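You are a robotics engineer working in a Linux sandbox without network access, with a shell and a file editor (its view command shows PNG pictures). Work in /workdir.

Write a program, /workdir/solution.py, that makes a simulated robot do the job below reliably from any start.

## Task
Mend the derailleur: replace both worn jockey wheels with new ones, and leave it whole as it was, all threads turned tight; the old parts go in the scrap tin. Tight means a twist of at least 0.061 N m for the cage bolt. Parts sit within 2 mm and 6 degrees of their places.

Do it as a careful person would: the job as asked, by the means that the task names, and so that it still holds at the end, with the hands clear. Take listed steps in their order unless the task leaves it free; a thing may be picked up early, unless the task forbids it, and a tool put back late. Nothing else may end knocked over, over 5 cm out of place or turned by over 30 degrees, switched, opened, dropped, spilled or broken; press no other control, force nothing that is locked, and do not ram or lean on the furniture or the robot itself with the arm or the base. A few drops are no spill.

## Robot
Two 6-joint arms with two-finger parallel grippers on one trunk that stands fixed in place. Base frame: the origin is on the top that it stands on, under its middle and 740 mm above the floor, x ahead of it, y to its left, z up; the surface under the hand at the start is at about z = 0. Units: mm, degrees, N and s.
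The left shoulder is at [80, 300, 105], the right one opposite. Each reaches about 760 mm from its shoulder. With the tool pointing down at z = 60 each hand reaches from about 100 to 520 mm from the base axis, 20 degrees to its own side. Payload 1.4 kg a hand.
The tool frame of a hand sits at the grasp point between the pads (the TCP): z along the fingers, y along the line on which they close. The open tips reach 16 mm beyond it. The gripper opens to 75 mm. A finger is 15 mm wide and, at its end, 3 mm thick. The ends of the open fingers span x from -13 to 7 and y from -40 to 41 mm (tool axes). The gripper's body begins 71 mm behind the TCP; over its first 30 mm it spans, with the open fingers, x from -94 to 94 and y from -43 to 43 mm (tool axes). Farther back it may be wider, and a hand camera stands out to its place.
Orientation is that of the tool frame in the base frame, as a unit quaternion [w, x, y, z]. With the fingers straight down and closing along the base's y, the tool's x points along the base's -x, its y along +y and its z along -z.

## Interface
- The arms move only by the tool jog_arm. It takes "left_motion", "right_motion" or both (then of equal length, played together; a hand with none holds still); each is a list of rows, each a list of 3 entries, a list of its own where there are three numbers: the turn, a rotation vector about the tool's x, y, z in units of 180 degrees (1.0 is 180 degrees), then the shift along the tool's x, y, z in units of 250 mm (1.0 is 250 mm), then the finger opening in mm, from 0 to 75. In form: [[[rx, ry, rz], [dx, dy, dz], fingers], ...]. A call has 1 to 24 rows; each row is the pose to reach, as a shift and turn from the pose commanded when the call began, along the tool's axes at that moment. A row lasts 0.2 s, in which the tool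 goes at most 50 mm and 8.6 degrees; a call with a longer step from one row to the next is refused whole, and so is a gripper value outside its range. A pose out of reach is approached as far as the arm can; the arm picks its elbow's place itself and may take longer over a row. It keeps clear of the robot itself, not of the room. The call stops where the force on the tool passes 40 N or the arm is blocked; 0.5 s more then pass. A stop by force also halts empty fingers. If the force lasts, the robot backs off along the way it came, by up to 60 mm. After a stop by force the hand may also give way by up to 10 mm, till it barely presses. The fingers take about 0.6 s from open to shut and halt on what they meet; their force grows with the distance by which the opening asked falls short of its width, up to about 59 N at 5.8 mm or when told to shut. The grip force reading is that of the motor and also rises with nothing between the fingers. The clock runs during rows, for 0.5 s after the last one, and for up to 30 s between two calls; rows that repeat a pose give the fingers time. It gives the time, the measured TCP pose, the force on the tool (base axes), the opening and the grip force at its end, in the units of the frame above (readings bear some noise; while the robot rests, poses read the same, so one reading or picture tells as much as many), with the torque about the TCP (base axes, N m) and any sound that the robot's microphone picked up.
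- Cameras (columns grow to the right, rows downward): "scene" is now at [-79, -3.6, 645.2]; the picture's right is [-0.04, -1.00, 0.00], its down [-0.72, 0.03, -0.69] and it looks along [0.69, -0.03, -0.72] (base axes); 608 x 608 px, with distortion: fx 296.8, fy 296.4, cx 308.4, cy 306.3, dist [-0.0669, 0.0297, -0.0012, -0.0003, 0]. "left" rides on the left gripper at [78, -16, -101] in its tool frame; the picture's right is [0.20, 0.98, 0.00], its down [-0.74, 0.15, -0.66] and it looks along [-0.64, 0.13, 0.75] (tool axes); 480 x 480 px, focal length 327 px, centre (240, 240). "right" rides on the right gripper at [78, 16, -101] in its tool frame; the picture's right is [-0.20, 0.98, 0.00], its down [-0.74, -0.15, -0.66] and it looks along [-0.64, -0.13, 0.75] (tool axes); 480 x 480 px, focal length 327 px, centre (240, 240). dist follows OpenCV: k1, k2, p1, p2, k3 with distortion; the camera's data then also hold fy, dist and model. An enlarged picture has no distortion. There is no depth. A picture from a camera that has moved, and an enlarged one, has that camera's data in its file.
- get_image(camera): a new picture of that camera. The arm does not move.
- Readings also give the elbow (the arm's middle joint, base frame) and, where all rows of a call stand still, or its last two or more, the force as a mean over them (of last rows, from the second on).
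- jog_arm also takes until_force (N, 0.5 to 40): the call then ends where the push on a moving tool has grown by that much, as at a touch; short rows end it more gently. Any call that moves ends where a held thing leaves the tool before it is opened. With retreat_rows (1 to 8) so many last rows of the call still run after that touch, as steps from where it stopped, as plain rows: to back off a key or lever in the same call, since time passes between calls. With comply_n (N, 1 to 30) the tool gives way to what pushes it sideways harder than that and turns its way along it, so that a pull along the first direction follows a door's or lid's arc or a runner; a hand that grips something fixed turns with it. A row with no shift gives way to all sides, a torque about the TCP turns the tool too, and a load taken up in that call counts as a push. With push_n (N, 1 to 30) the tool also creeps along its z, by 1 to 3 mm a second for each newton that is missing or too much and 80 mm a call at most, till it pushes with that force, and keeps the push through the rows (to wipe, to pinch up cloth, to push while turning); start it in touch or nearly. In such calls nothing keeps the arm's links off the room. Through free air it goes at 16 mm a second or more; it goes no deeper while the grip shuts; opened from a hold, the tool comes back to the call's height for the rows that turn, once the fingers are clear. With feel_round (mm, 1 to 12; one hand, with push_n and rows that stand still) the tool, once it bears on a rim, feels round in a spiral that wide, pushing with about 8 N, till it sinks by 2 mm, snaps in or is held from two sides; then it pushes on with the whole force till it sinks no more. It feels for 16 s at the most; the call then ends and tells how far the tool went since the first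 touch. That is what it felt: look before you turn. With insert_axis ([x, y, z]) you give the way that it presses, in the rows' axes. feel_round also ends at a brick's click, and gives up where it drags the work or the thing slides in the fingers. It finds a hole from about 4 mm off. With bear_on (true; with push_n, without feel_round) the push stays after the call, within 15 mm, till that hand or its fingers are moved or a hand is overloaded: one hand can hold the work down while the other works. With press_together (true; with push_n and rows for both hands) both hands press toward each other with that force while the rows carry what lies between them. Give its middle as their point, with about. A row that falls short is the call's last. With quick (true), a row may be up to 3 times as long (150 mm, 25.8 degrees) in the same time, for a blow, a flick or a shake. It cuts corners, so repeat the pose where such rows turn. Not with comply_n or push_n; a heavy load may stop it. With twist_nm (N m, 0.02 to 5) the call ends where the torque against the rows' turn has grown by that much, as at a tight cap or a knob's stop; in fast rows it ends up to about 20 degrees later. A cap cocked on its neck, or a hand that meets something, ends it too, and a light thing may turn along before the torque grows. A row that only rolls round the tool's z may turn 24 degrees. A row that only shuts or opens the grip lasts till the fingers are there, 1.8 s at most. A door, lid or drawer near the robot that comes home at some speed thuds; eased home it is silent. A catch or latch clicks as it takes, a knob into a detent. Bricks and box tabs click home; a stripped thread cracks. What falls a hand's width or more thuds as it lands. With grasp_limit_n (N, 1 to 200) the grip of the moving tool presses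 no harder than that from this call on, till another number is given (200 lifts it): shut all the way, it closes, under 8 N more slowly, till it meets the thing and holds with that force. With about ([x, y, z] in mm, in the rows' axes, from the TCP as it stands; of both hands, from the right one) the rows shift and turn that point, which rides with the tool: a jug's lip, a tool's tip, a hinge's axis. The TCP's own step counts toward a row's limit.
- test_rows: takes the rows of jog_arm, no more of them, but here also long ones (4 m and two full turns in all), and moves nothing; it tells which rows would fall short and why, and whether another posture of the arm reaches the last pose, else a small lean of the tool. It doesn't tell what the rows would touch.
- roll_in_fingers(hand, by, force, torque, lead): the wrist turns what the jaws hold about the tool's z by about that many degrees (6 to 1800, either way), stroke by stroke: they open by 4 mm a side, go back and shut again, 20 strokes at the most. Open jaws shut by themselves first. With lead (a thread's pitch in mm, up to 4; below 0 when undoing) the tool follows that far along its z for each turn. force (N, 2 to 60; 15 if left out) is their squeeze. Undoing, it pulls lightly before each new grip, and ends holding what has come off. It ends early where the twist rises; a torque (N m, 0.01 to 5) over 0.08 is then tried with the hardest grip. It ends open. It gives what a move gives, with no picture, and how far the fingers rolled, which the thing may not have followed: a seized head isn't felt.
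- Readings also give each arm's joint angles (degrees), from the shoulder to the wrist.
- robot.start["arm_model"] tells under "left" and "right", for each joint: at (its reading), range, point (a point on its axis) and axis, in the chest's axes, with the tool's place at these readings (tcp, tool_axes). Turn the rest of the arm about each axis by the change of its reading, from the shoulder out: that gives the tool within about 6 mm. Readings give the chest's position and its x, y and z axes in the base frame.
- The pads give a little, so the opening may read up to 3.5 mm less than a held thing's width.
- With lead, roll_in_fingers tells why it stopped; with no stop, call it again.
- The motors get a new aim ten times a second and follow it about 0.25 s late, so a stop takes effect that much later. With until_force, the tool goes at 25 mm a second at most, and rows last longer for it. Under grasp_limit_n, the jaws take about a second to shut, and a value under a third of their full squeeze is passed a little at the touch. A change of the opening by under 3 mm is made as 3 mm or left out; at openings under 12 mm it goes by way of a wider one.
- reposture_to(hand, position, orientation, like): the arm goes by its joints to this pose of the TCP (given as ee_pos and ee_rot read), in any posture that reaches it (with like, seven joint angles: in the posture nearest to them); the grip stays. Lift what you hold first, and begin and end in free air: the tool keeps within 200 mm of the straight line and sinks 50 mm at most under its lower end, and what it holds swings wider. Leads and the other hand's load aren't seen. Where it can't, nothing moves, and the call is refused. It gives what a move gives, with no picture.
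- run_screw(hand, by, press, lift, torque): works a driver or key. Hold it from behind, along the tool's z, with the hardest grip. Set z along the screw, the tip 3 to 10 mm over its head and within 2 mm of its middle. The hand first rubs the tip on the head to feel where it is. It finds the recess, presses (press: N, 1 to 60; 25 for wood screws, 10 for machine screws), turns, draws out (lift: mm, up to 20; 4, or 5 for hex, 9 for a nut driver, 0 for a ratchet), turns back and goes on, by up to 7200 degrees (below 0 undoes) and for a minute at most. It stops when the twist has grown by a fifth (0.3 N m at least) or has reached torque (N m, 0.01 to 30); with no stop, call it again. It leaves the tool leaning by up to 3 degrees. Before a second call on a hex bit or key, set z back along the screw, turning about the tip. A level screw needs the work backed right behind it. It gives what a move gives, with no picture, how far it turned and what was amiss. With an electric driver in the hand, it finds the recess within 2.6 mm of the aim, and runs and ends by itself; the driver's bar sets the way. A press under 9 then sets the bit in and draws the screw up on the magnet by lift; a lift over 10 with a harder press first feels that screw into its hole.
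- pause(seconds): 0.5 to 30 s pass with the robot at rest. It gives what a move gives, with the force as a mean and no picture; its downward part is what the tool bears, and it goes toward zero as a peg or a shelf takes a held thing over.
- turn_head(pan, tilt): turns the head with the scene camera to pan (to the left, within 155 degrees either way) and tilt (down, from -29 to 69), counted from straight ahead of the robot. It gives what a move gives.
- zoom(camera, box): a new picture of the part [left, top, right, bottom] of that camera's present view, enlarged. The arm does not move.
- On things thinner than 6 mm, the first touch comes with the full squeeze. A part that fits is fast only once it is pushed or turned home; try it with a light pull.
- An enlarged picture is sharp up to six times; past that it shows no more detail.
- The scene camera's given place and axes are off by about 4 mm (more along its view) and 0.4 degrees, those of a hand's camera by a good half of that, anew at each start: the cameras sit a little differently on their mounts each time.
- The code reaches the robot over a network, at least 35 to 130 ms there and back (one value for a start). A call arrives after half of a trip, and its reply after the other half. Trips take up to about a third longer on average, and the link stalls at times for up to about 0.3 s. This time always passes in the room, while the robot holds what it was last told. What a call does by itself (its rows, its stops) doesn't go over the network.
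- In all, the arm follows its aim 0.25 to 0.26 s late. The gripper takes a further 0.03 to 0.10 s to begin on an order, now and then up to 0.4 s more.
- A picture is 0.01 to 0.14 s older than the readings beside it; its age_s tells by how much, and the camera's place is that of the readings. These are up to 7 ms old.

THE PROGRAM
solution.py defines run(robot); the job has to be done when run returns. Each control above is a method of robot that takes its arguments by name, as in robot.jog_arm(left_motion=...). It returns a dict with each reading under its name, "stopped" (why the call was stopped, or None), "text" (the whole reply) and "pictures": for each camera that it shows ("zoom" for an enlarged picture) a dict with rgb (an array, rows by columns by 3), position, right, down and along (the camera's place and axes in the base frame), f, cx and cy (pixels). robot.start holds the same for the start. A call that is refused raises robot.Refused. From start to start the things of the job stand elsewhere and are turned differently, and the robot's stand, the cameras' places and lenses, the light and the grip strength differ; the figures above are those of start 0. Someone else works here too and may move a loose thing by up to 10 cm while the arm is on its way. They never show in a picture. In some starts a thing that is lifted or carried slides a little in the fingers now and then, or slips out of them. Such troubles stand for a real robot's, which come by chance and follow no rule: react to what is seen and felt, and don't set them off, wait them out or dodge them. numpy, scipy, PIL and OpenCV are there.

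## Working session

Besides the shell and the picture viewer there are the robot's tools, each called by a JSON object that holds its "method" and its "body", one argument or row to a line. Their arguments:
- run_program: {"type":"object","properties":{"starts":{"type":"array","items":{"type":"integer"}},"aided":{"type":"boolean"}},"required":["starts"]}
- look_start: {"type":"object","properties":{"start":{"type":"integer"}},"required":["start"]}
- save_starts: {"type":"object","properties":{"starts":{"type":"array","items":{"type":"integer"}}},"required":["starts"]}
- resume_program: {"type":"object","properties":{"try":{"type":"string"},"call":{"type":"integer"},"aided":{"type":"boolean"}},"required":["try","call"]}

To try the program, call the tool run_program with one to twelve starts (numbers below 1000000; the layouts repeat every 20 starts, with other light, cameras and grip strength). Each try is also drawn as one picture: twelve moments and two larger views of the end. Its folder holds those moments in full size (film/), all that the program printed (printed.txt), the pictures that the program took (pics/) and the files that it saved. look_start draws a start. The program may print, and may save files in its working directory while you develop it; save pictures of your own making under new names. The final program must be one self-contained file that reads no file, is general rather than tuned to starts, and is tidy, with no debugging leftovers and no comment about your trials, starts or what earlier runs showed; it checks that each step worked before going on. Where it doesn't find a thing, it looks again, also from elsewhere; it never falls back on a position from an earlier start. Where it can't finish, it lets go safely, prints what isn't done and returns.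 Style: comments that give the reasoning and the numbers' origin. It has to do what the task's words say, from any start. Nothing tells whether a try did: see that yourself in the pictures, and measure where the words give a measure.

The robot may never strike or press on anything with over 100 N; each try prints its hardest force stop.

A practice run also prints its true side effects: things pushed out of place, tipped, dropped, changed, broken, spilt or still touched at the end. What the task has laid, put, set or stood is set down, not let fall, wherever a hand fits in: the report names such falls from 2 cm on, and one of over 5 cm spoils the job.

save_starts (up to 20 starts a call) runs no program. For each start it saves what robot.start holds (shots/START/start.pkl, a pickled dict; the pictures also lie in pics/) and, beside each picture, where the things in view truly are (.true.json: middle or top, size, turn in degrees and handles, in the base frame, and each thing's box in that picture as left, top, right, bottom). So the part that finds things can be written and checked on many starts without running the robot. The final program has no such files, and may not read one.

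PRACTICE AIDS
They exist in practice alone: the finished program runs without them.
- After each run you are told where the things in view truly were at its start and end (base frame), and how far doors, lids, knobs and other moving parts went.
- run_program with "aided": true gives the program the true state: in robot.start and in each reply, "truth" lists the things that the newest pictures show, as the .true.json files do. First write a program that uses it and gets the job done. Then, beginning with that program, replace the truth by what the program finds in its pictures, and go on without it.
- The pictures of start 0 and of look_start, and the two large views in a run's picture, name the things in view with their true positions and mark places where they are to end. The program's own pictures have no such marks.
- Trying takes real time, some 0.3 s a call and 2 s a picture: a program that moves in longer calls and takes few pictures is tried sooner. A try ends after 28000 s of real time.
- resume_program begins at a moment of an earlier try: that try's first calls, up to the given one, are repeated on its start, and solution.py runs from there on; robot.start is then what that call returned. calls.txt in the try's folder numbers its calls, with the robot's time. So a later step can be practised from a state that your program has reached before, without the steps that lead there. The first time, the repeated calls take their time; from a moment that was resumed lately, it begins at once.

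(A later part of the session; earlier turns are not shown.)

```bash
cd /workdir/dev; cat p3_vis.py
```

```text
# ----------------------------------------------------------------------------------------------
# Seeing: a model's edges are drawn into a picture, and its pose is bent till they lie on the
# picture's own edges.
# ----------------------------------------------------------------------------------------------
EITHER_WAY = np.full(3, np.nan)  # a mix for an edge whose colours are not known
# A surface's tint is its red-to-green ratio over that of the mat; it is the same in any light.
GREY_TINT, WOOD_TINT = 1.19, 1.41


def rise_in(change, mixes):
    """How much of a change in colour goes the way that an edge should."""
    known = (change * mixes).sum(-1)
    return np.where(np.isnan(known), 0.6 * np.linalg.norm(change, axis=-1), known)


class View:
    """A picture without distortion, the camera's pose, and the part of it that fingers hide."""

    def __init__(self, picture, camera, mat_ratio=None):
        self.rgb, self.camera = picture["rgb"], camera
        self.f, self.centre = picture["f"], vec(picture["cx"], picture["cy"]) - 0.5
        self.size = np.array(self.rgb.shape[1::-1])
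        self.hidden = np.zeros(self.rgb.shape[:2], bool)
        self._smooth = {}
        # The mat's red-to-green ratio takes the light's colour out of what follows.  Nothing else
        # of any size is as green, so it is the lowest ratio that a fiftieth of a wide view has.
        pixels = cv2.resize(self.rgb, (120, 120), interpolation=cv2.INTER_AREA).reshape(-1, 3).astype(float)
        ratios = (pixels[:, 0] / (pixels[:, 1] + 1))[(pixels[:, 1] > 30) & (pixels.max(1) < 240)]
        self.mat_ratio = mat_ratio or float(np.median(ratios[ratios < np.percentile(ratios, 2) + 0.07]))

    def smooth(self, sigma):
        if sigma not in self._smooth:
            self._smooth[sigma] = cv2.GaussianBlur(self.rgb.astype(np.float32), (0, 0), sigma)
        return self._smooth[sigma]

    def project(self, points):
        local = self.camera.inverse()(points)
        return local[..., :2] / np.maximum(local[..., 2:], 1.0) * self.f + self.centre

    def depth(self, points):
        return (points - self.camera.p) @ self.camera.R[:, 2]

    def rays(self, pixels):
        pixels = np.atleast_2d(pixels)
        return np.c_[(pixels - self.centre) / self.f, np.ones(len(pixels))] @ self.camera.R.T

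    def on_level(self, pixels, z):
        rays = self.rays(pixels)
        return self.camera.p + rays * (z - self.camera.p[2]) / rays[:, 2:]

    def shows(self, pixels):
        inside = ((pixels > 3) & (pixels < self.size - 4)).all(-1)
        index = np.clip(pixels, 0, self.size - 1).astype(int)
        return inside & ~self.hidden[index[..., 1], index[..., 0]]

    def sample(self, pixels, sigma):
        pixels = pixels.astype(np.float32)
        return cv2.remap(self.smooth(sigma), pixels[..., 0], pixels[..., 1], cv2.INTER_LINEAR,
                         borderMode=cv2.BORDER_REPLICATE)

    def colours(self, points, others=()):
        """Tint and green level at a grid of points; NaN where unseen or where one of others shows."""
        pixels = self.project(points)
        colours = self.sample(pixels, 0.9)
        seen = self.shows(pixels) & (self.depth(points) > 30)
        seen[seen] = first_hit(others, self.camera.p, points[seen] - self.camera.p, ANY)[1] == ANY
        return np.where(seen, [colours[..., 0] / (colours[..., 1] + 1) / self.mat_ratio, colours[..., 1]], np.nan)

    def hide_fingers(self, tool, opening):
        mask = np.zeros(self.hidden.shape, np.uint8)
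        pieces = [(np.array(piece) + vec(0, opening / 2, 0)) * vec(1, sign, 1)
                  for piece in (FINGER_TIP + FINGER_KNEE, FINGER_KNEE + FINGER_ROOT) for sign in (1, -1)]
        for piece in pieces + [PALM]:
            corners = np.round(self.project(tool(piece))).astype(np.int32)
            cv2.fillConvexPoly(mask, cv2.convexHull(corners), 1)
        grow = 11  # px: the width of the blur
        self.hidden = cv2.dilate(mask, cv2.getStructuringElement(cv2.MORPH_ELLIPSE, (grow, grow))) > 0

    def contrast(self):
        """For each pair of stuffs, the mix of R, G and B that rises from the first to the second."""
        warm = 1.5 * vec(1, -self.mat_ratio, 0)  # zero on the mat, in light and in shadow alike
        table = np.zeros((ANY + 1, ANY + 1, 3))
        for a, b, mix in [(MAT, WOOD, warm), (DARK, WOOD, warm), (DARK, MAT, vec(0, 1, 0)),
                          (DARK, STEEL, vec(0.3, 0.4, 0.3)), (MAT, STEEL, vec(1, -0.4 * self.mat_ratio, 0)),
                          (RED, STEEL, vec(-0.6, 1, 0)), (MAT, RED, warm), (STEEL, WOOD, vec(1, 0, -1)),
                          (ANY, RED, vec(0.6, -0.8, 0)), (DARK, ANY, vec(0, 1, 0)), (ANY, STEEL, EITHER_WAY)]:
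            table[a, b], table[b, a] = mix, -mix
        return table

    def across(self, points, ways):
        """Where edge points fall in the picture, and the directions across their edges."""
        pixels = self.project(points)
        along = self.project(points + 0.1 * ways) - pixels
        length = np.linalg.norm(along, axis=1) + 1e-9
        return pixels, np.c_[-along[:, 1], along[:, 0]] / length[:, None], length

    def expected_edges(self, solids, others=(), beyond=WOOD):
        """The solids' edge points that should show as a border between two known stuffs."""
        found = [solid.edges(self.camera.p) for solid in solids]
        points, ways = np.vstack([f[0] for f in found]), np.vstack([f[1] for f in found])
        pixels, normals, length = self.across(points, ways)
        depth = self.depth(points)
        keep = (depth > 30) & self.shows(pixels) & (length * depth > 0.03 * self.f)  # not seen end on
        points, pixels, normals, depth = points[keep], pixels[keep], normals[keep], depth[keep]
        gap = 2.5 * max(1.0, self.f / 500)  # both stuffs must reach this far, in px
        probes = np.vstack([pixels + step * normals for step in (0, -0.4 * gap, 0.4 * gap, -gap, gap)])
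        reach, stuff = first_hit([*solids, *others], self.camera.p, self.rays(probes), beyond)
        reach, stuff = reach.reshape(5, -1), stuff.reshape(5, -1)
        mixes = self.contrast()[stuff[1], stuff[2]]
        keep = (reach[0] > depth - 1) & (stuff[1] == stuff[3]) & (stuff[2] == stuff[4]) & mixes.any(1)
        return points[keep], normals[keep], mixes[keep]

    def seek_edges(self, points, normals, mixes, reach):
        """Along each normal, the steepest rise within reach px: its place and its steepness."""
        pixels, steps = self.project(points), np.arange(-reach - 0.5, reach + 0.75, 0.5)
        lines = pixels[:, None] + steps[:, None] * normals[:, None]
        along = np.c_[normals[:, 1], -normals[:, 0]][:, None]
        colours = sum(self.sample(lines + side * along, 1.5 if reach > 5 else 0.9) for side in (-1.5, 0, 1.5)) / 3
        rise, steps, rows = rise_in(colours[:, 2:] - colours[:, :-2], mixes[:, None]), steps[1:-1], np.arange(len(points))
        best = np.argmax(rise * (1 - 0.5 * (steps / reach) ** 2), 1)  # the nearer of two is favoured
        for _ in range(3):
            best = np.clip(best, 1, len(steps) - 2)
            best += np.argmax([rise[rows, best + k] for k in (-1, 0, 1)], 0) - 1
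        best = np.clip(best, 1, len(steps) - 2)
        a, b, c = (rise[rows, best + k] for k in (-1, 0, 1))
        offset = steps[best] + 0.5 * np.clip((a - c) / np.minimum(2 * (a - 2 * b + c), -1e-6), -1, 1)
        peak = (b >= a) & (b >= c) & (b > 1.2)  # grey levels a px; less than that is grain
        return pixels + offset[:, None] * normals, np.where(peak, b, 0.0)

    def slopes(self, points, normals, about):
        """Px that each point moves across its edge for a shift, and a turn about a place, of the model."""
        local = self.camera.inverse()(points)
        shift = np.c_[normals, -(normals * local[:, :2]).sum(1) / local[:, 2]] * self.f / local[:, 2:]
        shift = shift @ self.camera.R.T
        return np.c_[shift, np.cross(points - about, shift)]

    def support(self, points, normals, mixes, sigma):
        """For each of many placings of the same edge points, how well the picture bears it out."""
        pixels = self.project(points)
        rise = self.sample(pixels + sigma / 2 * normals, sigma) - self.sample(pixels - sigma / 2 * normals, sigma)
        return (np.clip(rise_in(rise, mixes) / 8, -0.3, 1) * self.shows(pixels)).sum(-1)


class Fit:
    """A fitted pose, the edge points that bore it out, and what they told (an inverse covariance)."""

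    def __init__(self, pose, agreeing=0, expected=0, information=np.zeros((6, 6))):
        self.pose, self.agreeing, self.expected, self.information = pose, agreeing, expected, information
        self.share = agreeing / max(expected, 1)


def fit_edges(view, guess, spread, edges_at, reaches, moves_camera, start=None):
    """Robust Gauss-Newton fit of the camera's or a part's pose; spread is the guess's covariance."""
    pose, stiffness = start or guess, np.linalg.inv(spread)
    fit = Fit(pose)
    for reach in reaches:
        if moves_camera:
            view.camera = pose
        points, normals, mixes = edges_at(pose)
        if len(points) < 6:
            return Fit(pose)
        found, steepness = view.seek_edges(points, normals, mixes, reach)
        own = pose.inverse()(points)
        for round_ in range(5):
            if moves_camera:
                view.camera = pose
            else:
                points = pose(own)
            misses = ((found - view.project(points)) * normals).sum(1)
            slopes = view.slopes(points, normals, pose.p) * (-1 if moves_camera else 1)
            weights = np.clip(steepness / 5, 0, 1) / (1 + (misses / max(reach / (2 + round_), 0.6)) ** 2) ** 2
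            information = slopes.T @ (slopes * weights[:, None])
            pull = slopes.T @ (weights * misses) - stiffness @ guess.step_to(pose)
            pose = pose.stepped(np.linalg.solve(information + stiffness, pull))
        agree = (steepness > 0) & (np.abs(misses) < max(1.0, view.f / 600))
        fit = Fit(pose, int(agree.sum()), len(points), information)
        fit.pixels, fit.agree = view.project(points), agree  # DEV
    if moves_camera:
        view.camera = pose
    return fit


def find_camera(view, solids, others, spread, lost):
    """The camera's pose over the board.  When lost, turns of up to 8 degrees are searched first."""
    guess = start = view.camera
    if lost:
        points, normals, mixes = view.expected_edges(solids, others)
        if len(points) < 20:
            return Fit(guess)
        pick = np.linspace(0, len(points) - 1, min(len(points), 200)).astype(int)
        nod = np.arange(-8, 8.1, 0.6)
        turns = Rotation.from_rotvec([(a, b, c) for a in nod for b in nod for c in range(-6, 7, 2)], degrees=True)
        turns = turns.as_matrix()
        local = np.einsum("nj,vjk->vnk", guess.inverse()(points[pick]), turns)
        best = np.argmax(view.support(guess(local), normals[pick], mixes[pick], 3.0))
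        start = Pose(guess.p, guess.R @ turns[best])
    reaches = (14, 10, 7, 4, 3) if lost else (9, 5, 3)
    return fit_edges(view, guess, spread, lambda pose: view.expected_edges(solids, others), reaches, True, start)


def find_part(view, shape, guess, spread, others=(), turns=(0,), wide=None, beyond=ANY):
    """A part's pose in the board frame.  Level shifts of up to wide mm and the given turns about
    its own axis are searched first; spread is how far it may then be bent from there."""
    def edges_at(pose):
        return view.expected_edges(placed(shape, pose), others, beyond)

    size = view.f / max(30.0, float(view.depth(guess.p)))  # px to a mm
    start, best = guess, 0.0
    for angle in turns if wide else ():
        turned = guess @ Pose(R=about_z(angle))
        points, normals, mixes = edges_at(turned)
        if len(points) >= 6:
            pick = np.linspace(0, len(points) - 1, min(len(points), 120)).astype(int)
            step = max(wide / 12, 2 / size)
            grid = np.arange(-wide, wide + step / 2, step)
            shifts = np.array([(x, y, 0) for x in grid for y in grid])
            scores = view.support(points[pick] + shifts[:, None], normals[pick], mixes[pick], round(0.7 * step * size, 1))
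            if scores.max() / len(pick) > best:
                start, best = turned.shifted(*shifts[scores.argmax()]), scores.max() / len(pick)
    return fit_edges(view, Pose(guess.p, start.R), spread, edges_at, (9, 5, 3), False, start)


def level_grid(xs, ys, z, step):
    """Points on a level; rows go along x and columns along y."""
    x, y = np.meshgrid(np.arange(*xs, step), np.arange(*ys, step), indexing="ij")
    return np.dstack([x, y, np.full(x.shape, float(z))])


def find_rectangle(grid, evidence, half, band, guess=None):
    """The pose of the rectangle that best holds the evidence for it (1) and keeps that against it (-1)
    in a band round it, and its score in square mm.  A guess is kept as far as the evidence leaves it open."""
    step = grid[1, 0, 0] - grid[0, 0, 0]
    reach = int(norm(np.add(half, band)) / step) + 1
    around = level_grid((-reach, reach + 1), (-reach, reach + 1), 0, 1) * step
    evidence, best = np.pad(evidence.astype(np.float32), reach), (-np.inf, None)
    for yaw in guess.yaw + np.arange(-4, 5, 2) if guess else range(-90, 90, 2):
        outside = (np.abs(around @ about_z(yaw))[..., :2] - half).max(2)
        stencil = np.clip(-2 * outside / step, -1, 1) * (outside < band)
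        scores = cv2.matchTemplate(evidence, stencil.astype(np.float32), cv2.TM_CCORR) * step ** 2
        if guess:  # a mm of straying must gain what it would along 15 mm of outline
            scores = scores - 30 * (np.linalg.norm(grid[..., :2] - guess.p[:2], axis=2) + abs(yaw - guess.yaw))
        index = np.unravel_index(scores.argmax(), scores.shape)
        if scores[index] > best[0]:
            best = scores[index], Pose((*grid[index][:2], 0), about_z(yaw))
    return best[::-1]


def find_board(view):
    """Fit of the board's pose in the frame that the view's camera is given in."""
    grid = level_grid((0, 750), (-600, 600), MAT_Z, 5)  # all that the arms reach
    tint = view.colours(grid)[0]
    rough = find_rectangle(grid, 1.0 * (np.abs(tint - 1) < 0.08) - (tint > WOOD_TINT - 0.1), MAT_HALF, 25)[0]
    fits = [find_part(view, FIXTURES + DERAILLEUR, rough @ Pose(R=about_z(yaw)), spread_of((15, 15, 5), (0.5, 0.5, 3)),
                      DRIVER, beyond=WOOD) for yaw in (0, 180)]
    return max(fits, key=lambda fit: fit.agreeing)


def find_tin(view, others, guess=None):
    """The scrap tin is the one large grey thing on the board: its pose, and how much of it shows.
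    A place counts for it where it looks grey both at the height of its foot and of its rim."""
    evidence = 1.0
    for z in (MAT_Z + 2, MAT_Z + TIN_HEIGHT):
        grid = level_grid((-180, 160), (-330, 330), z, 2.5)
        off = np.abs(view.colours(grid, others)[0] - GREY_TINT)
        evidence = np.minimum(evidence, np.nan_to_num(np.clip((0.1 - off) / 0.03, -1, 1)))
    pose, score = find_rectangle(grid, evidence, TIN_HALF, 16, guess)
    return pose.shifted(z=MAT_Z), score / (4 * np.prod(TIN_HALF))


def find_mount(picture, side, opening):
    """A hand camera's true pose in its tool frame, from the outline of the open fingers."""
    guess, points, ways, outward = nominal_mount(side), [], [], []
    for sign in (1, -1):
        for a, b, count, background in FINGER_LINES:
            a, b = ((vec(*end) + vec(0, opening / 2, 0)) * vec(1, sign, 1) for end in (a, b))
            points += list(np.linspace(a, b, count))
            ways += [(b - a) / norm(b - a)] * count
            outward += [vec(0, sign * background, 0)] * count
    view, points = View(picture, guess), np.array(points)
    pixels, normals, _ = view.across(points, np.array(ways))
    normals *= np.sign(((view.project(points + outward) - pixels) * normals).sum(1))[:, None]
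    mixes = np.tile((0.5, 0.5, 0.0), (len(points), 1))  # the fingers are darker than all behind them
    # The mounts differ by about 2 mm and a quarter of a degree; four times that is searched.
    grid = np.arange(-8, 8.1, 1.0)
    shifts = np.array([(a, b, c) for a in grid for b in grid for c in grid])
    best = shifts[np.argmax(view.support(points - shifts[:, None], normals, mixes, 2.0))]
    return fit_edges(view, guess, spread_of(2.5, 0.25), lambda pose: (points, normals, mixes), (6, 4, 3), True,
                     guess.shifted(*best))
```

```bash
cd /workdir/dev; cat p4_hand.py
```

```text
# ----------------------------------------------------------------------------------------------
# Moving.
# ----------------------------------------------------------------------------------------------
class Trouble(Exception):
    """A step that could not be done."""


class Lost(Trouble):
    """A part is not where it should be."""

    def __init__(self, part, how):
        super().__init__("the %s %s" % (part.name, how))
        self.part = part


CLEAR_Z = 76.0  # over the loosened bolts, which at 68 mm are the highest things but the driver


def camera_of(picture):
    axes = np.array([picture["right"], picture["down"], picture["along"]]).T
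    return Pose(picture["position"], turn(turn_of(axes)))


def tips_at(place, z, yaw):
    """The tool's pose with the fingertips over a place, at a height, pointing straight down."""
    return Pose((place[0], place[1], z + TIP_Z), pointing_down(yaw))


class Hand:
    """One arm, steered by where its camera shows it to be rather than by where it reads."""

    # Degrees by which friction holds each sliding joint behind its command; refined as it moves.
    TRAIL = vec(0.4, 0.55, 0.44, 0.36, 0.26, 0.36)
    # Degrees by which each joint's true angle wanders about its reading from one look to the next.
    WANDER = vec(0.09, 0.05, 0.05, 0.05, 0.05, 0.06)

    def __init__(self, robot, side, bench):
        self.robot, self.side, self.bench = robot, side, bench
        self.arm = Arm(robot.start, side)
        self.mount = nominal_mount(side)
        self.q, self.heading = self.arm.at.copy(), np.zeros(6)
        self.read(robot.start)
        self.opening, self.mat_ratio = 75.0, None
        self.load, self.grip = None, None  # the part in the fingers, and its pose in the tool frame
        # The commanded pose is never read out; it is followed by adding up the rows, from the
        # first reading on.  doubt is its variance in each joint.
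        self.command, self.doubt, self.trail = self.reading, np.full(6, 0.15 ** 2), self.TRAIL
        # Kalman state: true minus read joint angles (degrees), the error of the board's pose as
        # this arm's foot has it, and the error of the tool's pose on the wrist.
        self.state = np.zeros(18)
        self.spread = block_diag(np.diag(vec(2, 2, 3, 4, 2, 3) ** 2), np.eye(6), spread_of(0.4, 0.2))
        self.seen_at = None

    # -- where the hand is ----------------------------------------------------------------------
    def forget_board(self):
        """The board's pose is new from the head's camera, and only as good as that."""
        self.state[6:12], self.spread[6:12], self.spread[:, 6:12], self.seen_at = 0, 0, 0, None
        self.spread[6:12, 6:12] = spread_of((10, 10, 1.5), 0.8)

    def read(self, reply):
        w, x, y, z = reply[self.side + "_ee_rot"]
        self.q = np.array(reply[self.side + "_joint angles"])[Arm.JOINTS]
        self.take_reading(Pose(reply[self.side + "_ee_pos"], Rotation.from_quat([x, y, z, w]).as_matrix()))
        self.width = reply[self.side + "_width"]
        self.force = np.array(reply[self.side + "_contact_force"])  # DEV
        self.reply = reply  # DEV

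    def take_reading(self, pose):
        """The pose reads finer than the joint angles do, so they are worked back from it."""
        self.reading = pose
        self.q = self.joints_at(pose, self.q)

    def joints_at(self, pose, seed):
        q = self.arm.inverse(pose, seed)
        return seed if q is None else q

    def command_q(self):
        return self.joints_at(self.command, self.q)

    def pose_at(self, q, state):
        board, wrist = self.bench.board.stepped(state[6:12]), Pose().stepped(state[12:])
        return board.inverse() @ self.arm.forward(q + state[:6])[0] @ wrist

    @property
    def pose(self):
        """The tool's true pose in the board frame."""
        return self.pose_at(self.q, self.state)

    @property
    def point(self):
        """The point that is steered, in the tool frame: the load's origin, else between the fingertips."""
        return self.grip.p if self.load else vec(0, 0, TIP_Z)

    @property
    def place(self):
        return self.pose(self.point)

    def at(self, place, yaw):
        """The tool's pose that has the steered point at a place, and the load level."""
        axes = pointing_down(yaw)
        if self.load:
            axes = turn(np.cross(axes @ self.grip.R[:, 2], (0, 0, 1))) @ axes
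        return Pose(place - axes @ self.point, axes)

    def margins(self, q):
        """Degrees left to the end of each joint's range, which binds its reading and its true angle alike."""
        return np.minimum(self.arm.margins(q), self.arm.margins(q + self.state[:6]) - 0.7)

    def joints_for(self, pose, seed=None):
        """The readings at which the tool truly has a pose; None where the arm cannot take it.

        Far out and high up the wrist's pitch runs out.  The tool then leans about the steered point.
        """
        board, wrist = self.bench.board.stepped(self.state[6:12]), Pose().stepped(self.state[12:])
        goal, seed = board @ pose @ wrist.inverse(), (self.q if seed is None else seed) + self.state[:6]
        outward = -about_z(self.arm.bearing(goal.p)) @ self.arm.axes[PITCH]

        def leaning(degrees):
            axes = turn(np.radians(degrees) * outward) @ goal.R
            q = self.arm.inverse(Pose(goal(self.point) - axes @ self.point, axes), seed)
            q = None if q is None else q - self.state[:6]
            return q if q is not None and self.margins(q)[PITCH] > 1.3 else None  # room for lead and nudges

        q, least, most = leaning(0), 0.0, 24.0
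        if q is None:
            q = leaning(most)
            while q is not None and most - least > 0.1:
                halfway = leaning((least + most) / 2)
                q, least, most = (q, (least + most) / 2, most) if halfway is None else (halfway, least, (least + most) / 2)
        return q if q is not None and self.margins(q).min() > 0.7 else None

    def lean(self, pose):
        """Degrees by which the tool must lean to be at a pose; 90 where it cannot be there."""
        q = self.joints_for(pose, self.arm.aimed_at(self.bench.board @ pose))
        return 90.0 if q is None else np.degrees(norm(pose.step_to(self.pose_at(q, self.state))[3:]))

    def picture(self, box_=None):
        if box_ is None:
            picture = self.robot.get_image(camera=self.side)["pictures"][self.side]
        else:
            picture = self.robot.zoom(camera=self.side, box=box_)["pictures"]["zoom"]
        # The arm creeps on after a call; the picture's data hold the newest reading.
        self.take_reading(camera_of(picture) @ nominal_mount(self.side).inverse())
        return picture

    def view_of(self, picture):
        view = View(picture, self.pose @ self.mount, self.mat_ratio)
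        view.hide_fingers(self.pose, self.width)
        return view

    def zoom(self, point, half=20.0):
        """An enlarged view of what lies within half mm of a point."""
        local = (self.pose @ self.mount).inverse()(point)
        reach = float(np.clip(half * HAND_F / local[2], 40, 240))  # six times is as sharp as it gets
        u, v = np.clip(240 + HAND_F * local[:2] / local[2], reach, 480 - reach)
        return self.view_of(self.picture([round(edge) for edge in (u - reach, v - reach, u + reach, v + reach)]))

    def look(self):
        """Takes a picture, finds the hand's pose over the board in it and learns from that."""
        view = self.view_of(self.picture())
        moved = np.abs(self.q - self.seen_at).max() if self.seen_at is not None else 0.0
        self.spread[:6, :6] += np.diag((self.WANDER + 0.001 * min(moved, 60)) ** 2)  # it sags otherwise elsewhere
        guess = view.camera
        slopes = np.array([guess.step_to(self.pose_at(self.q, self.state + 1e-4 * unit) @ self.mount) / 1e-4
                           for unit in np.eye(len(self.state))]).T
        spread = slopes @ self.spread @ slopes.T
        solids, others = self.bench.landmarks()
        for lost in ([True] if self.seen_at is None else [False, True]):
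            view.camera = guess
            fit = find_camera(view, solids, others, spread * (4 if lost else 1), lost)
            change = guess.step_to(fit.pose)
            # A fit more than about seven spreads from the guess has caught on the wrong edges.
            if (fit.agreeing >= (60 if lost else 25) and fit.share > 0.55
                    and change @ np.linalg.solve(spread, change) < (200 if lost else 50)):
                self.state += self.spread @ slopes.T @ np.linalg.solve(spread, change)
                self.spread = np.linalg.inv(np.linalg.inv(self.spread) + slopes.T @ fit.information @ slopes)
                self.seen_at, self.mat_ratio = self.q.copy(), view.mat_ratio
                note_look(self, view, fit, guess, change @ np.linalg.solve(spread, change))  # DEV
                return view
        note_look(self, view, fit, guess, -change @ np.linalg.solve(spread, change))  # DEV
        return None

    # -- moving it ------------------------------------------------------------------------------
    def send(self, commands, opening=None, **options):
        """Plays commanded poses as rows; the reason for a stop, if there was one."""
        self.opening = self.opening if opening is None else float(opening)
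        for first in range(0, len(commands), 24):
            batch, back = commands[first:first + 24], self.command.inverse()
            rows = [[list(turn_of(row.R) / np.pi), list(row.p / 250), self.opening] for row in (back @ c for c in batch)]
            reply = self.robot.jog_arm(**{self.side + "_motion": rows}, **options)
            note_send(self, batch, options, reply)  # DEV
            self.read(reply)
            self.command = batch[-1]
            stopped = reply["stopped"] or ("out of reach" if "out of reach" in reply["text"] else None)
            if stopped:
                self.forget_command()
            if self.load and self.width < self.load.kind.width / 2:
                raise self.loses("slipped out of the fingers")
            if stopped:
                return stopped
        return None

    def loses(self, how):
        part, self.load = self.load, None
        part.pose = self.pose @ self.grip
        return Lost(part, how)

    def forget_command(self):
        """After a stop the command lies somewhere near where the arm rests."""
        self.command, self.doubt = self.reading, np.full(6, 1.0)

    def drive(self, goals, opening=None, urge=0.0, rest=True, **options):
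        """Takes the joints through goals, one to a row, each joint led by its friction.

        With rest, the lead is taken back at the end: a joint that is left at the brink of sliding
        creeps on at every jolt.  Before quick rows the fingers get a row of their own.
        """
        q, lead, quick = self.q, self.command_q() - self.q, options.get("quick")
        commands = [self.command] if quick else []
        for goal in goals:
            going = np.abs(goal - q) > 0.03  # a joint with next to nothing to do keeps its command
            self.heading = np.where(going, np.sign(goal - q), self.heading)
            lead = np.where(going, (self.trail + urge) * self.heading, lead)
            q = np.where(going, goal, q)
            commands.append(self.arm.forward(q + lead)[0])
        commands += [commands[-1], commands[-1], self.arm.forward(q)[0]] if rest else [commands[-1]]
        rows = []
        for last, command in zip([self.command] + commands, commands):
            step = last.step_to(command)
            parts = int(max(norm(step[:3]) / 48, np.degrees(norm(step[3:])) / 8.4) / (3 if quick else 1)) + 1  # a row's limits
            rows += [last.stepped(step * (k + 1) / parts) for k in range(parts)]
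        return self.send(rows, opening, **options)

    def follow(self, poses, opening=None, **manner):
        """Takes the tool through true poses, one to a row."""
        goals = [self.q]
        for pose in poses:
            goals.append(self.joints_for(pose, goals[-1]))
            if goals[-1] is None:
                raise Trouble("the %s hand cannot reach %s" % (self.side, np.round(pose.p)))
        return self.drive(goals[1:], opening, **manner)

    def line(self, goal, speed=150.0):
        """Poses on the straight way to a goal, at a speed in mm/s; a row lasts 0.2 s."""
        start = self.pose
        step = start.step_to(goal)
        count = int(max(norm(step[:3]) / (0.2 * speed), np.degrees(norm(step[3:])) / 7)) + 1
        return [start.stepped(step * (k + 1) / count) for k in range(count)]

    def glide(self, poses, opening=None):
        """A move through free air; how far the joints fall short tells of their command and friction."""
        before, start = self.q, ([self.pose] + poses)[-2]
        step = start.step_to(poses[-1])
        if norm(step[:3]) > 3:  # the soft arm overshoots unless it is eased to its stop
            poses = poses[:-1] + [start.stepped(step * share) for share in (0.6, 0.9, 1.0)]
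        stopped = self.follow(poses, opening)
        if not stopped:
            scatter = self.doubt + 0.2 ** 2  # a joint that slides lands some 0.2 degrees at random
            slid = np.abs(self.q - before) > 0.5
            short = slid * np.clip(self.joints_for(poses[-1]) - self.q, -3 * scatter ** 0.5, 3 * scatter ** 0.5)
            gain = slid * self.doubt / scatter
            self.command = self.arm.forward(self.command_q() - gain * short)[0]
            self.doubt = (1 - gain) * self.doubt + 0.02 ** 2
            self.trail = np.clip(self.trail + 0.1 * (1 - gain) * short * self.heading, 0.5 * self.TRAIL, 2.5 * self.TRAIL)
        return stopped

    def move(self, goal, speed=150.0, opening=None):
        return self.glide(self.line(goal, speed), opening)

    def levers(self):
        """How far the steered point goes for a degree of each joint."""
        return np.array([self.pose_at(self.q + 0.01 * unit, self.state)(self.point) - self.place for unit in np.eye(6)]).T / 0.01

    def settle(self, goal, across, heights, turned=3.0, tries=5):
        """Nudges the hand till the steered point stands within heights over its goal, and within across
        of the line on which dip would take it there; turned is the heading's tolerance.

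        Joints stick and jump, so each way is left to one joint: the height to the shoulder, and the two
        level ways to the wrist, whose levers are the shortest.  A joint that stuck is urged on harder.
        """
        urge = np.zeros(6)
        for _ in range(tries):
            levers, miss, change = self.levers(), goal(self.point) - self.place, np.zeros(6)
            change[[SHOULDER, PITCH, SWING]] = np.linalg.solve(levers[:, [SHOULDER, PITCH, SWING]], miss)
            change[SHOULDER] += np.mean(heights) / levers[2, SHOULDER]
            change[ROLL] = wrap(goal.yaw - self.pose.yaw) * np.sign(self.arm.axes[ROLL, 2])
            off = np.abs(change) * np.linalg.norm(levers, axis=0)
            aside = norm(off[[PITCH, SWING]]) > across
            change *= [0, not heights[0] < -miss[2] < heights[1], 0, aside and off[PITCH] > across / 2,
                       aside and off[SWING] > across / 2, abs(change[ROLL]) > turned]
            note_settle(self, miss, change, urge)  # DEV
            if not change.any():
                return True
            before, whole = self.q, self.joints_for(goal.shifted(z=np.mean(heights)))
            if whole is None or np.abs(whole - before - change)[:ROLL].max() > 1.2 or self.margins(before + change).min() < 0.6:
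                self.move(goal.shifted(z=np.mean(heights)), 30)
            else:
                self.drive([before + change], urge=urge)
            urge = np.where(np.abs(self.q - before) < 0.4 * np.abs(change), urge + 0.08, 0.0)
        return False

    def dip(self, z, rest=False):
        """Takes the steered point to a height by the shoulder alone, at 10 mm/s.  The fingertips are
        about level with the shoulder, so they go nearly straight up and down."""
        change = np.eye(6)[SHOULDER] * (z - self.place[2]) / self.levers()[2, SHOULDER]
        count = int(abs(z - self.place[2]) / 2) + 1
        return self.drive([self.q + change * (k + 1) / count for k in range(count)], rest=rest)

    def fingers(self, opening, **options):
        return self.send([self.command] * 2, opening, **options)

    def swing(self, place, z, yaw, opening, **options):
        """Sets the fingers, then turns the upright tool about a place to a heading while its tips go to a height.
        Tells whether it was ended by a limit on the twist.

        The TCP is 44 mm off the last joint's axis, so the whole arm takes part and has to be eased.
        """
        bearing = self.bearing(np.r_[place, 0])
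        heights, yaws = (self.place[2], z), (bearing + wrap(self.pose.yaw - bearing), bearing + wrap(yaw - bearing))
        shares = (1 - np.cos(np.linspace(0, np.pi, int(abs(yaws[1] - yaws[0]) / 16) + 3)[1:])) / 2
        poses = [tips_at(place, np.interp(share, (0, 1), heights), np.interp(share, (0, 1), yaws)) for share in shares]
        stopped = self.follow(poses, opening, rest=opening > 0, quick=True, **options)
        if stopped and "torque" not in stopped:
            raise Trouble("the %s hand was stopped in a stroke (%s)" % (self.side, stopped))
        return bool(stopped)

    def route(self, corners, goal, turning):
        """Poses along level stretches through corners to a goal; turning is the part of the way, as
        two shares of it, over which the wrist's roll changes."""
        start = self.pose
        corners = np.array([start.p, *corners, goal.p])
        lengths = np.r_[0, np.cumsum(np.linalg.norm(np.diff(corners, axis=0), axis=1) + 1e-6)]
        # The roll is counted from the arm's bearing, so it never goes the way round past its stop.
        first, last = (wrap(pose.yaw - self.bearing(pose.p)) for pose in (start, goal))
        poses, count = [], int(max(lengths[-1] / 22, abs(last - first) / 6 / (turning[1] - turning[0]))) + 1
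        for share in np.arange(1, count + 1) / count:
            place = vec(*[np.interp(share * lengths[-1], lengths, column) for column in corners.T])
            yaw = self.bearing(place) + np.interp(share, turning, (first, last))
            poses.append(Pose(place, about_z(yaw - goal.yaw) @ goal.R))
        return poses

    def bearing(self, place):
        return self.arm.bearing(self.bench.board(place)) - self.bench.board.yaw

    def way_to(self, goal, opening):
        """The plainest way over the board that keeps 20 mm from the tall things, or else the least crowded."""
        (x0, y0, z0), (x1, y1, z1), outline = self.pose.p, goal.p, hand_outline(opening)
        ways = [[], [(x0, y1)], [(x1, y0)], [(-70, y0), (-70, y1)]]
        ways += [[(x0, y0 + aside), (-70, y0 + aside), (-70, y1)] for aside in (-30, 30)]
        ways += [[(-70, y0), (-70, y1 + aside), (x1, y1 + aside)] for aside in (-30, 30)]
        best = (np.inf, None)
        for way in ways:
            for turning in ((0, 1), (0, 0.4), (0.6, 1)):
                poses = self.route([(*corner, max(z0, z1)) for corner in way], goal, turning)
                rooms = np.array([room_between(pose(outline), self.bench.tall()) for pose in poses])
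                crowding = (np.maximum(0, 20 - rooms) ** 2).sum()
                if crowding == 0:
                    return poses
                best = min(best, (crowding + len(poses), poses), key=lambda pair: pair[0])
        return best[1]

    def travel(self, goal, opening=None):
        """Up over all that lies on the board, across and round the driver, and down to a goal."""
        here = self.pose
        height = CLEAR_Z + max(TIP_Z, self.point[2] + (4 if self.load and self.load.kind is not BOLT else 0))
        if norm(here.p[:2] - goal.p[:2]) < 8 and abs(wrap(here.yaw - goal.yaw)) < 10:
            stopped = self.move(goal, 60, opening)
        else:
            stopped = here.p[2] < height - 3 and self.move(here.shifted(z=height - here.p[2]), 80)
            above = goal.shifted(z=max(0.0, height - goal.p[2]))
            stopped = stopped or self.glide(self.way_to(above, max(self.width, opening or 0)), opening)
            if not stopped and above.p[2] > goal.p[2]:
                stopped = self.move(goal, 70)
        if stopped or norm(self.place - goal(self.point)) > 12:
            raise Trouble("the %s hand was held up on its way (%s)" % (self.side, stopped or "it fell short"))
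```

```bash
cd /workdir/dev; cat p5_bench.py
```

```text
# ----------------------------------------------------------------------------------------------
# What stands where.
# ----------------------------------------------------------------------------------------------
def level(place, z, yaw=0.0):
    return Pose((place[0], place[1], z), about_z(yaw))


# Heights of the parts' origins when they are home.
WHEEL_Z, PLATE_Z, BOLT_Z = 50.0, 58.0, 50.0


class Bench:
    """The board's pose in the base frame, and all that is on it in the board frame."""

    def __init__(self, robot):
        self.robot, self.board, self.tin = robot, None, None
        self.posts = [post.copy() for post in POSTS]
        ends = ("right", "left")
        self.bolts = [Part(end + " cage bolt", BOLT, level(post, BOLT_Z)) for end, post in zip(ends, POSTS)]
        self.worn = [Part(end + " worn wheel", WORN, level(post, WHEEL_Z)) for end, post in zip(ends, POSTS)]
        self.new = [Part(end + " new wheel", NEW, level(peg, PEG_TOP + 4)) for end, peg in zip(ends, PEGS)]
        self.plate = Part("cage plate", PLATE, level(np.mean(POSTS, 0), PLATE_Z))
        self.parts = [*self.bolts, *self.worn, *self.new, self.plate]
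        self.hands = [Hand(robot, side, self) for side in ("right", "left")]

    def hulls(self, but=()):
        """Stand-ins for the loose parts, wherever they lie or are held."""
        held = {hand.load: hand.pose @ hand.grip for hand in self.hands if hand.load}
        return [solid for part in self.parts if part not in but for solid in placed(part.kind.hull, held.get(part, part.pose))]

    def landmarks(self):
        """The solids that a camera finds itself by, and those that may hide them."""
        return FIXTURES + DERAILLEUR, DRIVER + self.hulls() + (placed(TIN_HULL, self.tin) if self.tin else [])

    def tall(self):
        return DRIVER + BEHIND

    def obstacles(self, but=()):
        return FIXTURES[1:] + DERAILLEUR + DRIVER + BEHIND + placed(TIN_WALLS, self.tin) + self.hulls(but)

    def scene_view(self):
        """The head's view of the board, with the camera in the board frame; None if it is not seen."""
        whole = self.robot.zoom(camera="scene", box=[0, 0, 608, 608])["pictures"]["zoom"]
        view = View(whole, camera_of(whole))
        fit = find_board(view)
        note_fit("board", view, fit)  # DEV
        if fit.agreeing < 200 or fit.share < 0.5:
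            return None
        # The board lies flat; the fit's height and tilt are the camera's errors.
        board = level(view.on_level(view.project(fit.pose.p), 0.0)[0], 0.0, fit.pose.yaw)
        if self.board is None or norm(board.p - self.board.p) > 8 or abs(wrap(board.yaw - self.board.yaw)) > 2:
            self.board = board
            for hand in self.hands:
                hand.forget_board()
        view.camera = fit.pose.inverse() @ view.camera
        return view

    def survey(self):
        """Finds the board, turning the head if it must."""
        view = self.scene_view()
        for pan, tilt in ((0, 50), (30, 50), (-30, 50), (0, 35), (0, 65)):
            if view is None:
                self.robot.turn_head(pan=pan, tilt=tilt)
                view = self.scene_view()
        if view is None:
            raise Trouble("the job board is not to be seen")
        return view

    def see_tin(self, view, guess=None):
        """Where the tin seems to be, and the share of it that bears that out."""
        pose, share = find_tin(view, FIXTURES[1:] + DERAILLEUR + DRIVER + BEHIND + self.hulls(), guess)
        say("  tin", pose.p, "%.1f %.2f" % (pose.yaw, share), guess and pose.p - guess.p)  # DEV
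        return pose, share
```

```bash
cd /workdir/dev; cat p6_job.py
```

```text
# ----------------------------------------------------------------------------------------------
# Handling parts.
# ----------------------------------------------------------------------------------------------
def up(z):
    return vec(0, 0, z)


OVER_TIN = MAT_Z + TIN_HEIGHT + 12  # a hand comes no lower before it has looked where the tin is
SQUEEZE, FULL_GRIP = 40, 200        # N; shut at full speed, the jaws knock against a part that stands off their middle
TOO_DEAR = 5.0                      # of the costs that approach gives: about degrees of lean


@dataclass
class Seat:
    """Where a part is to go; rise is how much higher it stands when it lands beside its hole or pin."""
    pose: Pose
    rise: float = 0.0


class Handling:
    """Takes parts from place to place, with whichever hand suits."""

    def __init__(self, robot):
        self.robot, self.bench, self.working = robot, Bench(robot), None
        self.hands = self.bench.hands

    # -- getting about --------------------------------------------------------------------------
    def park(self, hand):
        """Beside the board's end, out of the other arm's way and of the head's view."""
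        place = vec(170, 450 if hand.side == "left" else -450, 130)
        hand.travel(self.bench.board.inverse() @ Pose(place, pointing_down(hand.arm.bearing(place))))

    def withdraw(self):
        if self.working:
            self.park(self.working)
        self.working = None

    def use(self, hand):
        """Only one hand is over the board at a time; it first learns how its readings err there."""
        if self.working is not hand:
            self.withdraw()
        self.working = hand
        if hand.seen_at is None:
            seen, side = 0, 1 if hand.side == "left" else -1
            for x, y, roll in ((-70, 70, 0), (-50, 40, 50), (-90, 110, -30), (-40, 120, 0), (-90, 0, 30)):
                place = vec(x, side * y, 100)
                hand.travel(hand.at(place, hand.bearing(place) - side * roll))
                seen += hand.look() is not None
                if seen == 2:
                    return
            raise Trouble("the %s hand's camera does not find the board" % hand.side)

    def look(self, hand):
        """A look that must succeed: where it fails, the hand rises a little and looks again."""
        for _ in range(3):
            view = hand.look()
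            if view:
                return view
            hand.move(hand.pose.shifted(z=12), 60)
        raise Trouble("the %s hand lost sight of the board" % hand.side)

    def find_tin(self):
        self.withdraw()
        tin, share = self.bench.see_tin(self.bench.survey())
        if share < 0.8:
            raise Trouble("the scrap tin is not to be seen")
        self.bench.tin = tin

    def hover(self, hand, place, yaw, opening=None):
        """Brings the steered point to a place, or as near above it as is safe from a tin that was moved."""
        hand.travel(hand.at(vec(*place[:2], max(place[2], OVER_TIN)), yaw), opening)
        view = self.look(hand)
        if place[2] < OVER_TIN:
            tin, share = self.bench.see_tin(view, self.bench.tin)
            moved = norm(tin.p - self.bench.tin.p)
            if moved > 10:
                self.find_tin()
                raise Trouble("the scrap tin seems to have been moved")
            if share > 0.35:
                self.bench.tin = tin

    # -- choosing a hand and its heading --------------------------------------------------------
    def approach(self, hand, part, pose, lift=6.0, sides=(-90, 90)):
        """The cost of having a hand on a part at a pose, and the best heading for it.  A round part is
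        taken any way; the plate is taken across its bar, with the hand turned to one of two sides."""
        kind, bearing, obstacles = part.kind, hand.bearing(pose.p), self.bench.obstacles(but=[part])
        if kind is PLATE:
            yaws = [pose.yaw + side for side in sides if abs(wrap(pose.yaw + side - bearing)) < 112]
        else:
            yaws = bearing + np.arange(-100, 101, 5)
        # The fingers are taken both open and shut, and 2 mm lower than they are meant to be.
        best, outline = (np.inf, 0.0), np.vstack([hand_outline(kind.opening), hand_outline(kind.width)]) + up(2)
        for yaw in yaws:
            tool = tips_at(pose.p, pose.p[2] + kind.tips, yaw)
            room, headroom = (room_between(tool(outline), solids) for solids in (obstacles, self.bench.tall()))
            cost = (hand.lean(tool.shifted(z=lift)) + 0.2 * max(0, 5 - room) + 2 * max(0, -room)
                    + 0.03 * max(0, 30 - headroom) + abs(wrap(yaw - bearing)) / 150)
            best = min(best, (cost, wrap(yaw)))
        return best

    def choose(self, part, seats):
        """The cheapest way of taking a part to one of some seats: cost, hand, seat and two headings."""
        ways = []
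        for hand in [hand for hand in self.hands if hand.load is part] or self.hands:
            sides = (-90, 90) if part.kind is PLATE else (0,)  # one side for both ends: it is not turned round
            if hand.load:
                sides = [wrap(hand.pose.yaw - (hand.pose @ hand.grip).yaw)]
            for side in sides:
                cost, yaw = (0.0, None) if hand.load else self.approach(hand, part, part.pose, sides=[side])
                for seat in seats:
                    cost_there, yaw_there = self.approach(hand, part, seat.pose, seat.rise + 2, [side])
                    ways.append((cost + cost_there, hand, seat, yaw, yaw_there))
        way = min(ways, key=lambda way: way[0] + 0.4 * (way[1] is not self.working))
        say("choose", part.name, np.array([w[0] for w in ways]), way[1].side, way[2].pose.p, way[3:])  # DEV
        return way

    def spots(self, part, taker=None):
        """A few bare places on the mat to lay a wheel or the plate, between the arms and in a taker's reach."""
        obstacles, outline = self.bench.obstacles(but=[part]), np.vstack([solid.outline for solid in part.kind.hull])
        outline = np.c_[outline, np.full(len(outline), 8.0)]
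        poses = [level((x, y), MAT_Z + 4, yaw) for x in range(-105, 60, 15) for y in range(-225, 230, 15) for yaw in (0, 90)
                 if part.kind is PLATE or yaw == 0]
        poses.sort(key=lambda pose: norm(self.bench.board(pose.p)[:2] - (240, 0)))
        bare = (pose for pose in poses if (np.abs(pose(outline)[:, :2]) < MAT_HALF).all()
                and room_between(pose(outline), obstacles) > 10)
        return [Seat(pose) for pose in itertools.islice(
            (pose for pose in bare if taker is None or self.approach(taker, part, pose)[0] < TOO_DEAR / 2), 6)]

    # -- seeing parts ---------------------------------------------------------------------------
    def see(self, hand, part, wide):
        """Finds a lying part again, within wide mm of where it was and at the same height."""
        kind, bolts = part.kind, [solid for bolt in self.bench.bolts for solid in placed(BOLT.hull, bolt.pose)]
        view = hand.zoom(part.pose.p, kind.radius + 8)
        fit = find_part(view, kind.shape, part.pose, spread_of((wide / 2, wide / 2, 0.3), (0.7, 0.7, 4)), bolts, kind.turns, wide)
        note_fit(part.name, view, fit, part.pose)  # DEV
        if fit.share < 0.4:
            raise Lost(part, "is not where it was")
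        part.pose = fit.pose

    def see_load(self, hand):
        """Finds how the load sits in the fingers now: it can slide and swing between the pads."""
        kind = hand.load.kind
        view = hand.zoom(hand.place + up(kind.top / 2), kind.radius + 8)
        tool, best = hand.pose, Fit(None)
        axes = block_diag(tool.R, tool.R)
        for wide in (None, 2.5, kind.radius / 3):
            if best.share < 0.75:
                fit = find_part(view, kind.shape, tool @ hand.grip, axes @ kind.slide @ axes.T, wide=wide)
                best = max(best, fit, key=lambda fit: fit.agreeing)
        note_fit("held " + hand.load.name, view, best if best.pose else fit, tool @ hand.grip)  # DEV
        if best.share > 0.4:
            hand.grip = tool.inverse() @ best.pose

    def see_post(self, hand, index):
        guess = level(self.bench.posts[index], POST_TOP)
        view = hand.zoom(guess.p, 14)
        fit = find_part(view, POST, guess, spread_of((1.5, 1.5, 0.01), 0.01), wide=3)
        note_fit("post %d" % index, view, fit, guess)  # DEV
        if fit.share < 0.5:
            raise Trouble("a post of the cage is not bare")
        self.bench.posts[index] = fit.pose.p[:2]

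    # -- taking and putting ---------------------------------------------------------------------
    def grasp(self, hand, part, yaw):
        """Shuts a hand on a part, and notes how it sits in the fingers while it still lies at a known height."""
        kind = part.kind
        clear = kind.top - kind.tips + 2

        def spot(rise):
            return part.pose.p + up(max(kind.tips, MAT_Z - part.pose.p[2]) + rise)

        def over(rise):
            return hand.at(spot(rise), yaw + wrap(part.pose.yaw + 90 - yaw, 180) if kind is PLATE else yaw)

        self.hover(hand, spot(clear + 6), yaw, kind.opening)
        if self.shows_well(part):
            self.see(hand, part, 9)
        hand.move(over(clear), 40)
        hand.settle(over(clear), 1.2, (-2, 2))
        hand.move(over(0), 25)
        hand.look()
        hand.settle(over(0), 1.0, (-0.8, 0.8), 1.5)
        if hand.place[2] > spot(1.6)[2]:
            raise Trouble("the fingers do not get down beside the %s" % part.name)
        hand.fingers(0, grasp_limit_n=SQUEEZE)
        if abs(hand.width - kind.width) > 2.5:
            show(hand, "bad width")  # DEV
            hand.fingers(kind.opening)
            raise Lost(part, "is not between the fingers")
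        hand.look()
        if kind in (NEW, PLATE):
            self.see(hand, part, 3)
        hand.load, hand.grip = part, hand.pose.inverse() @ part.pose
        if kind is BOLT:
            hand.grip.p[1] = 0.0  # the pads have centred it
        show(hand, "holds %s %s" % (part.name, hand.grip.p))  # DEV

    def put_back(self, hand, pose):
        """Lowers a load that has not come free to where it was taken, and lets go."""
        part = hand.load
        hand.move(pose, 15)
        hand.load = None
        hand.fingers(part.kind.opening)
        return Trouble("the %s does not come free" % part.name)

    def take(self, hand, part, yaw):
        self.grasp(hand, part, yaw)
        start = hand.pose
        if hand.move(start.shifted(z=13), 20) or hand.pose.p[2] < start.p[2] + 7:
            raise self.put_back(hand, start)

    def shows_well(self, part):
        """Bolts stand in known holes, and a worn wheel on the cage is black on black."""
        return part.kind is not BOLT and not (part.kind is WORN and part.pose.p[2] > WHEEL_Z - 2)

    def heading(self, hand, seat, yaw):
        """The heading near yaw at which the load lies as its seat does."""
        if hand.load.kind is not PLATE:
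            return yaw
        return yaw + wrap(seat.pose.yaw - (hand.at(seat.pose.p, yaw) @ hand.grip).yaw, 180)

    def insert(self, hand, seat, yaw):
        """Lowers the load onto its pin or into its hole.

        Sight and arm are good to some 0.6 mm, about the play that there is, and the wrist is too soft to
        rub the load along the rim.  So it is set down lightly, and lifted to a spot nearby till it sinks.
        """
        rim, enough = seat.pose.p + up(seat.rise), min(2.0, 0.6 * seat.rise)

        def over(aim, rise=0.0):
            return hand.at(rim + np.r_[aim, rise], self.heading(hand, seat, yaw))

        for radius, count in ((0, 3), (0.7, 5), (0, 2), (1.3, 8), (0.7, 5), (2.0, 12)):
            hand.move(over((0, 0), hand.load.kind.hover), 40)
            hand.look()
            self.see_load(hand)
            hand.move(over((0, 0), 2.5), 25)
            hand.settle(over((0, 0)), 1.0, (1, 4), 0.6)
            hand.look()
            landings = []
            for aim in ring(0, 0, radius, count):
                hand.settle(over(aim), 0.5, (1, 4), 0.4 if hand.load.kind is PLATE else 3, 3)
                hand.dip(rim[2] - enough - 2)
                say("   hop", hand.load.name, aim, hand.place - rim, "F %.0f t %.0f" % (hand.force[2], hand.reply["time"]))  # DEV
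                if rim[2] - hand.place[2] > enough:
                    hand.follow(hand.line(over(hand.place[:2] - rim[:2], -seat.rise - 1.5), 12))
                    hand.look()
                    say("  home", hand.load.name, hand.place - seat.pose.p)  # DEV
                    if hand.place[2] - seat.pose.p[2] < min(3.0, 0.45 * seat.rise):
                        return
                    landings.append(hand.place[2] - rim[2])
                    hand.move(over(aim, 2.5), 15)
                else:
                    landings.append(hand.place[2] - rim[2])
                    hand.dip(rim[2] + 2.5, rest=True)
            # A load that lands on the rim gives by about 0.4 mm; anything much else means that it has slid.
            if abs(np.median(landings) + 0.4) > 1:
                hand.grip.p[2] += np.median(landings) + 0.4
        raise Trouble("the %s does not go into its place" % hand.load.name)

    def put(self, hand, seat, yaw):
        part = hand.load
        self.hover(hand, seat.pose.p + up(seat.rise + part.kind.hover), self.heading(hand, seat, yaw))
        if seat.rise:
            self.insert(hand, seat, yaw)
        else:
            self.see_load(hand)
            near = hand.at(seat.pose.p + up(5), self.heading(hand, seat, yaw))
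            hand.move(near, 50)
            hand.settle(near, 1.5, (-2, 2))
            hand.move(near.shifted(z=-6.5), 20)

    def release(self, hand, seat):
        part, pose = hand.load, hand.pose @ hand.grip
        hand.load, part.pose = None, level(pose.p, seat.pose.p[2], pose.yaw)
        hand.fingers(part.kind.width + 11)
        hand.move(hand.pose.shifted(z=part.kind.top - part.kind.tips + 10), 40)
        view = self.look(hand)
        if part.kind is BOLT:  # standing in the holder, its head is a grey spot on the wood
            part.pose = seat.pose
            tint = view.colours(part.pose.p + level_grid((-2, 2.1), (-2, 2.1), BOLT.top, 0.5))[0]
            stays = np.mean(tint > (GREY_TINT + WOOD_TINT) / 2) < 0.5
        else:
            self.see(hand, part, 4)
            stays = norm(part.pose.p - seat.pose.p) < (3 if seat.rise else 10)
        if not stays:
            raise Lost(part, "did not stay in its place")
        check(self, hand, part)  # DEV

    def carry(self, part, seats, posts=()):
        """Takes a part to the best of some seats, which a function gives; posts are looked at first."""
        if posts:
            self.lay_aside()  # a load would hide them
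        cost, hand, seat, yaw, yaw_there = self.choose(part, seats())
        if cost > TOO_DEAR and part.kind is not BOLT:  # no one hand can do it all: the mat is the go-between
            taker = min(self.hands, key=lambda hand: min(self.approach(hand, part, seat.pose)[0] for seat in seats()))
            self.move_part(part, self.spots(part, taker))
            cost, hand, seat, yaw, yaw_there = self.choose(part, seats())
        if posts:
            self.use(hand)
            self.hover(hand, vec(*seat.pose.p[:2], POST_TOP + 14), yaw_there, NEW.opening)
            for index in posts:
                self.see_post(hand, index)
        self.move_part(part, seats())

    def move_part(self, part, seats):
        cost, hand, seat, yaw, yaw_there = self.choose(part, seats) if seats else (np.inf,) + (None,) * 4
        if cost > 3 * TOO_DEAR:
            raise Trouble("no hand can take the %s to its place" % part.name)
        self.use(hand)
        if hand.load is None:
            self.take(hand, part, yaw)
        self.put(hand, seat, yaw_there)
        self.release(hand, seat)

    def lay_aside(self):
        """Frees the hands: a bolt goes to its hole in the holder, anything else onto the mat."""
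        for part in [hand.load for hand in self.hands if hand.load]:
            self.move_part(part, self.holder_seats(part) if part.kind is BOLT else self.spots(part))

    def holder_seats(self, bolt):
        return [Seat(level(HOLES[self.bench.bolts.index(bolt)], HOLDER_TOP - 8), 8)]
```

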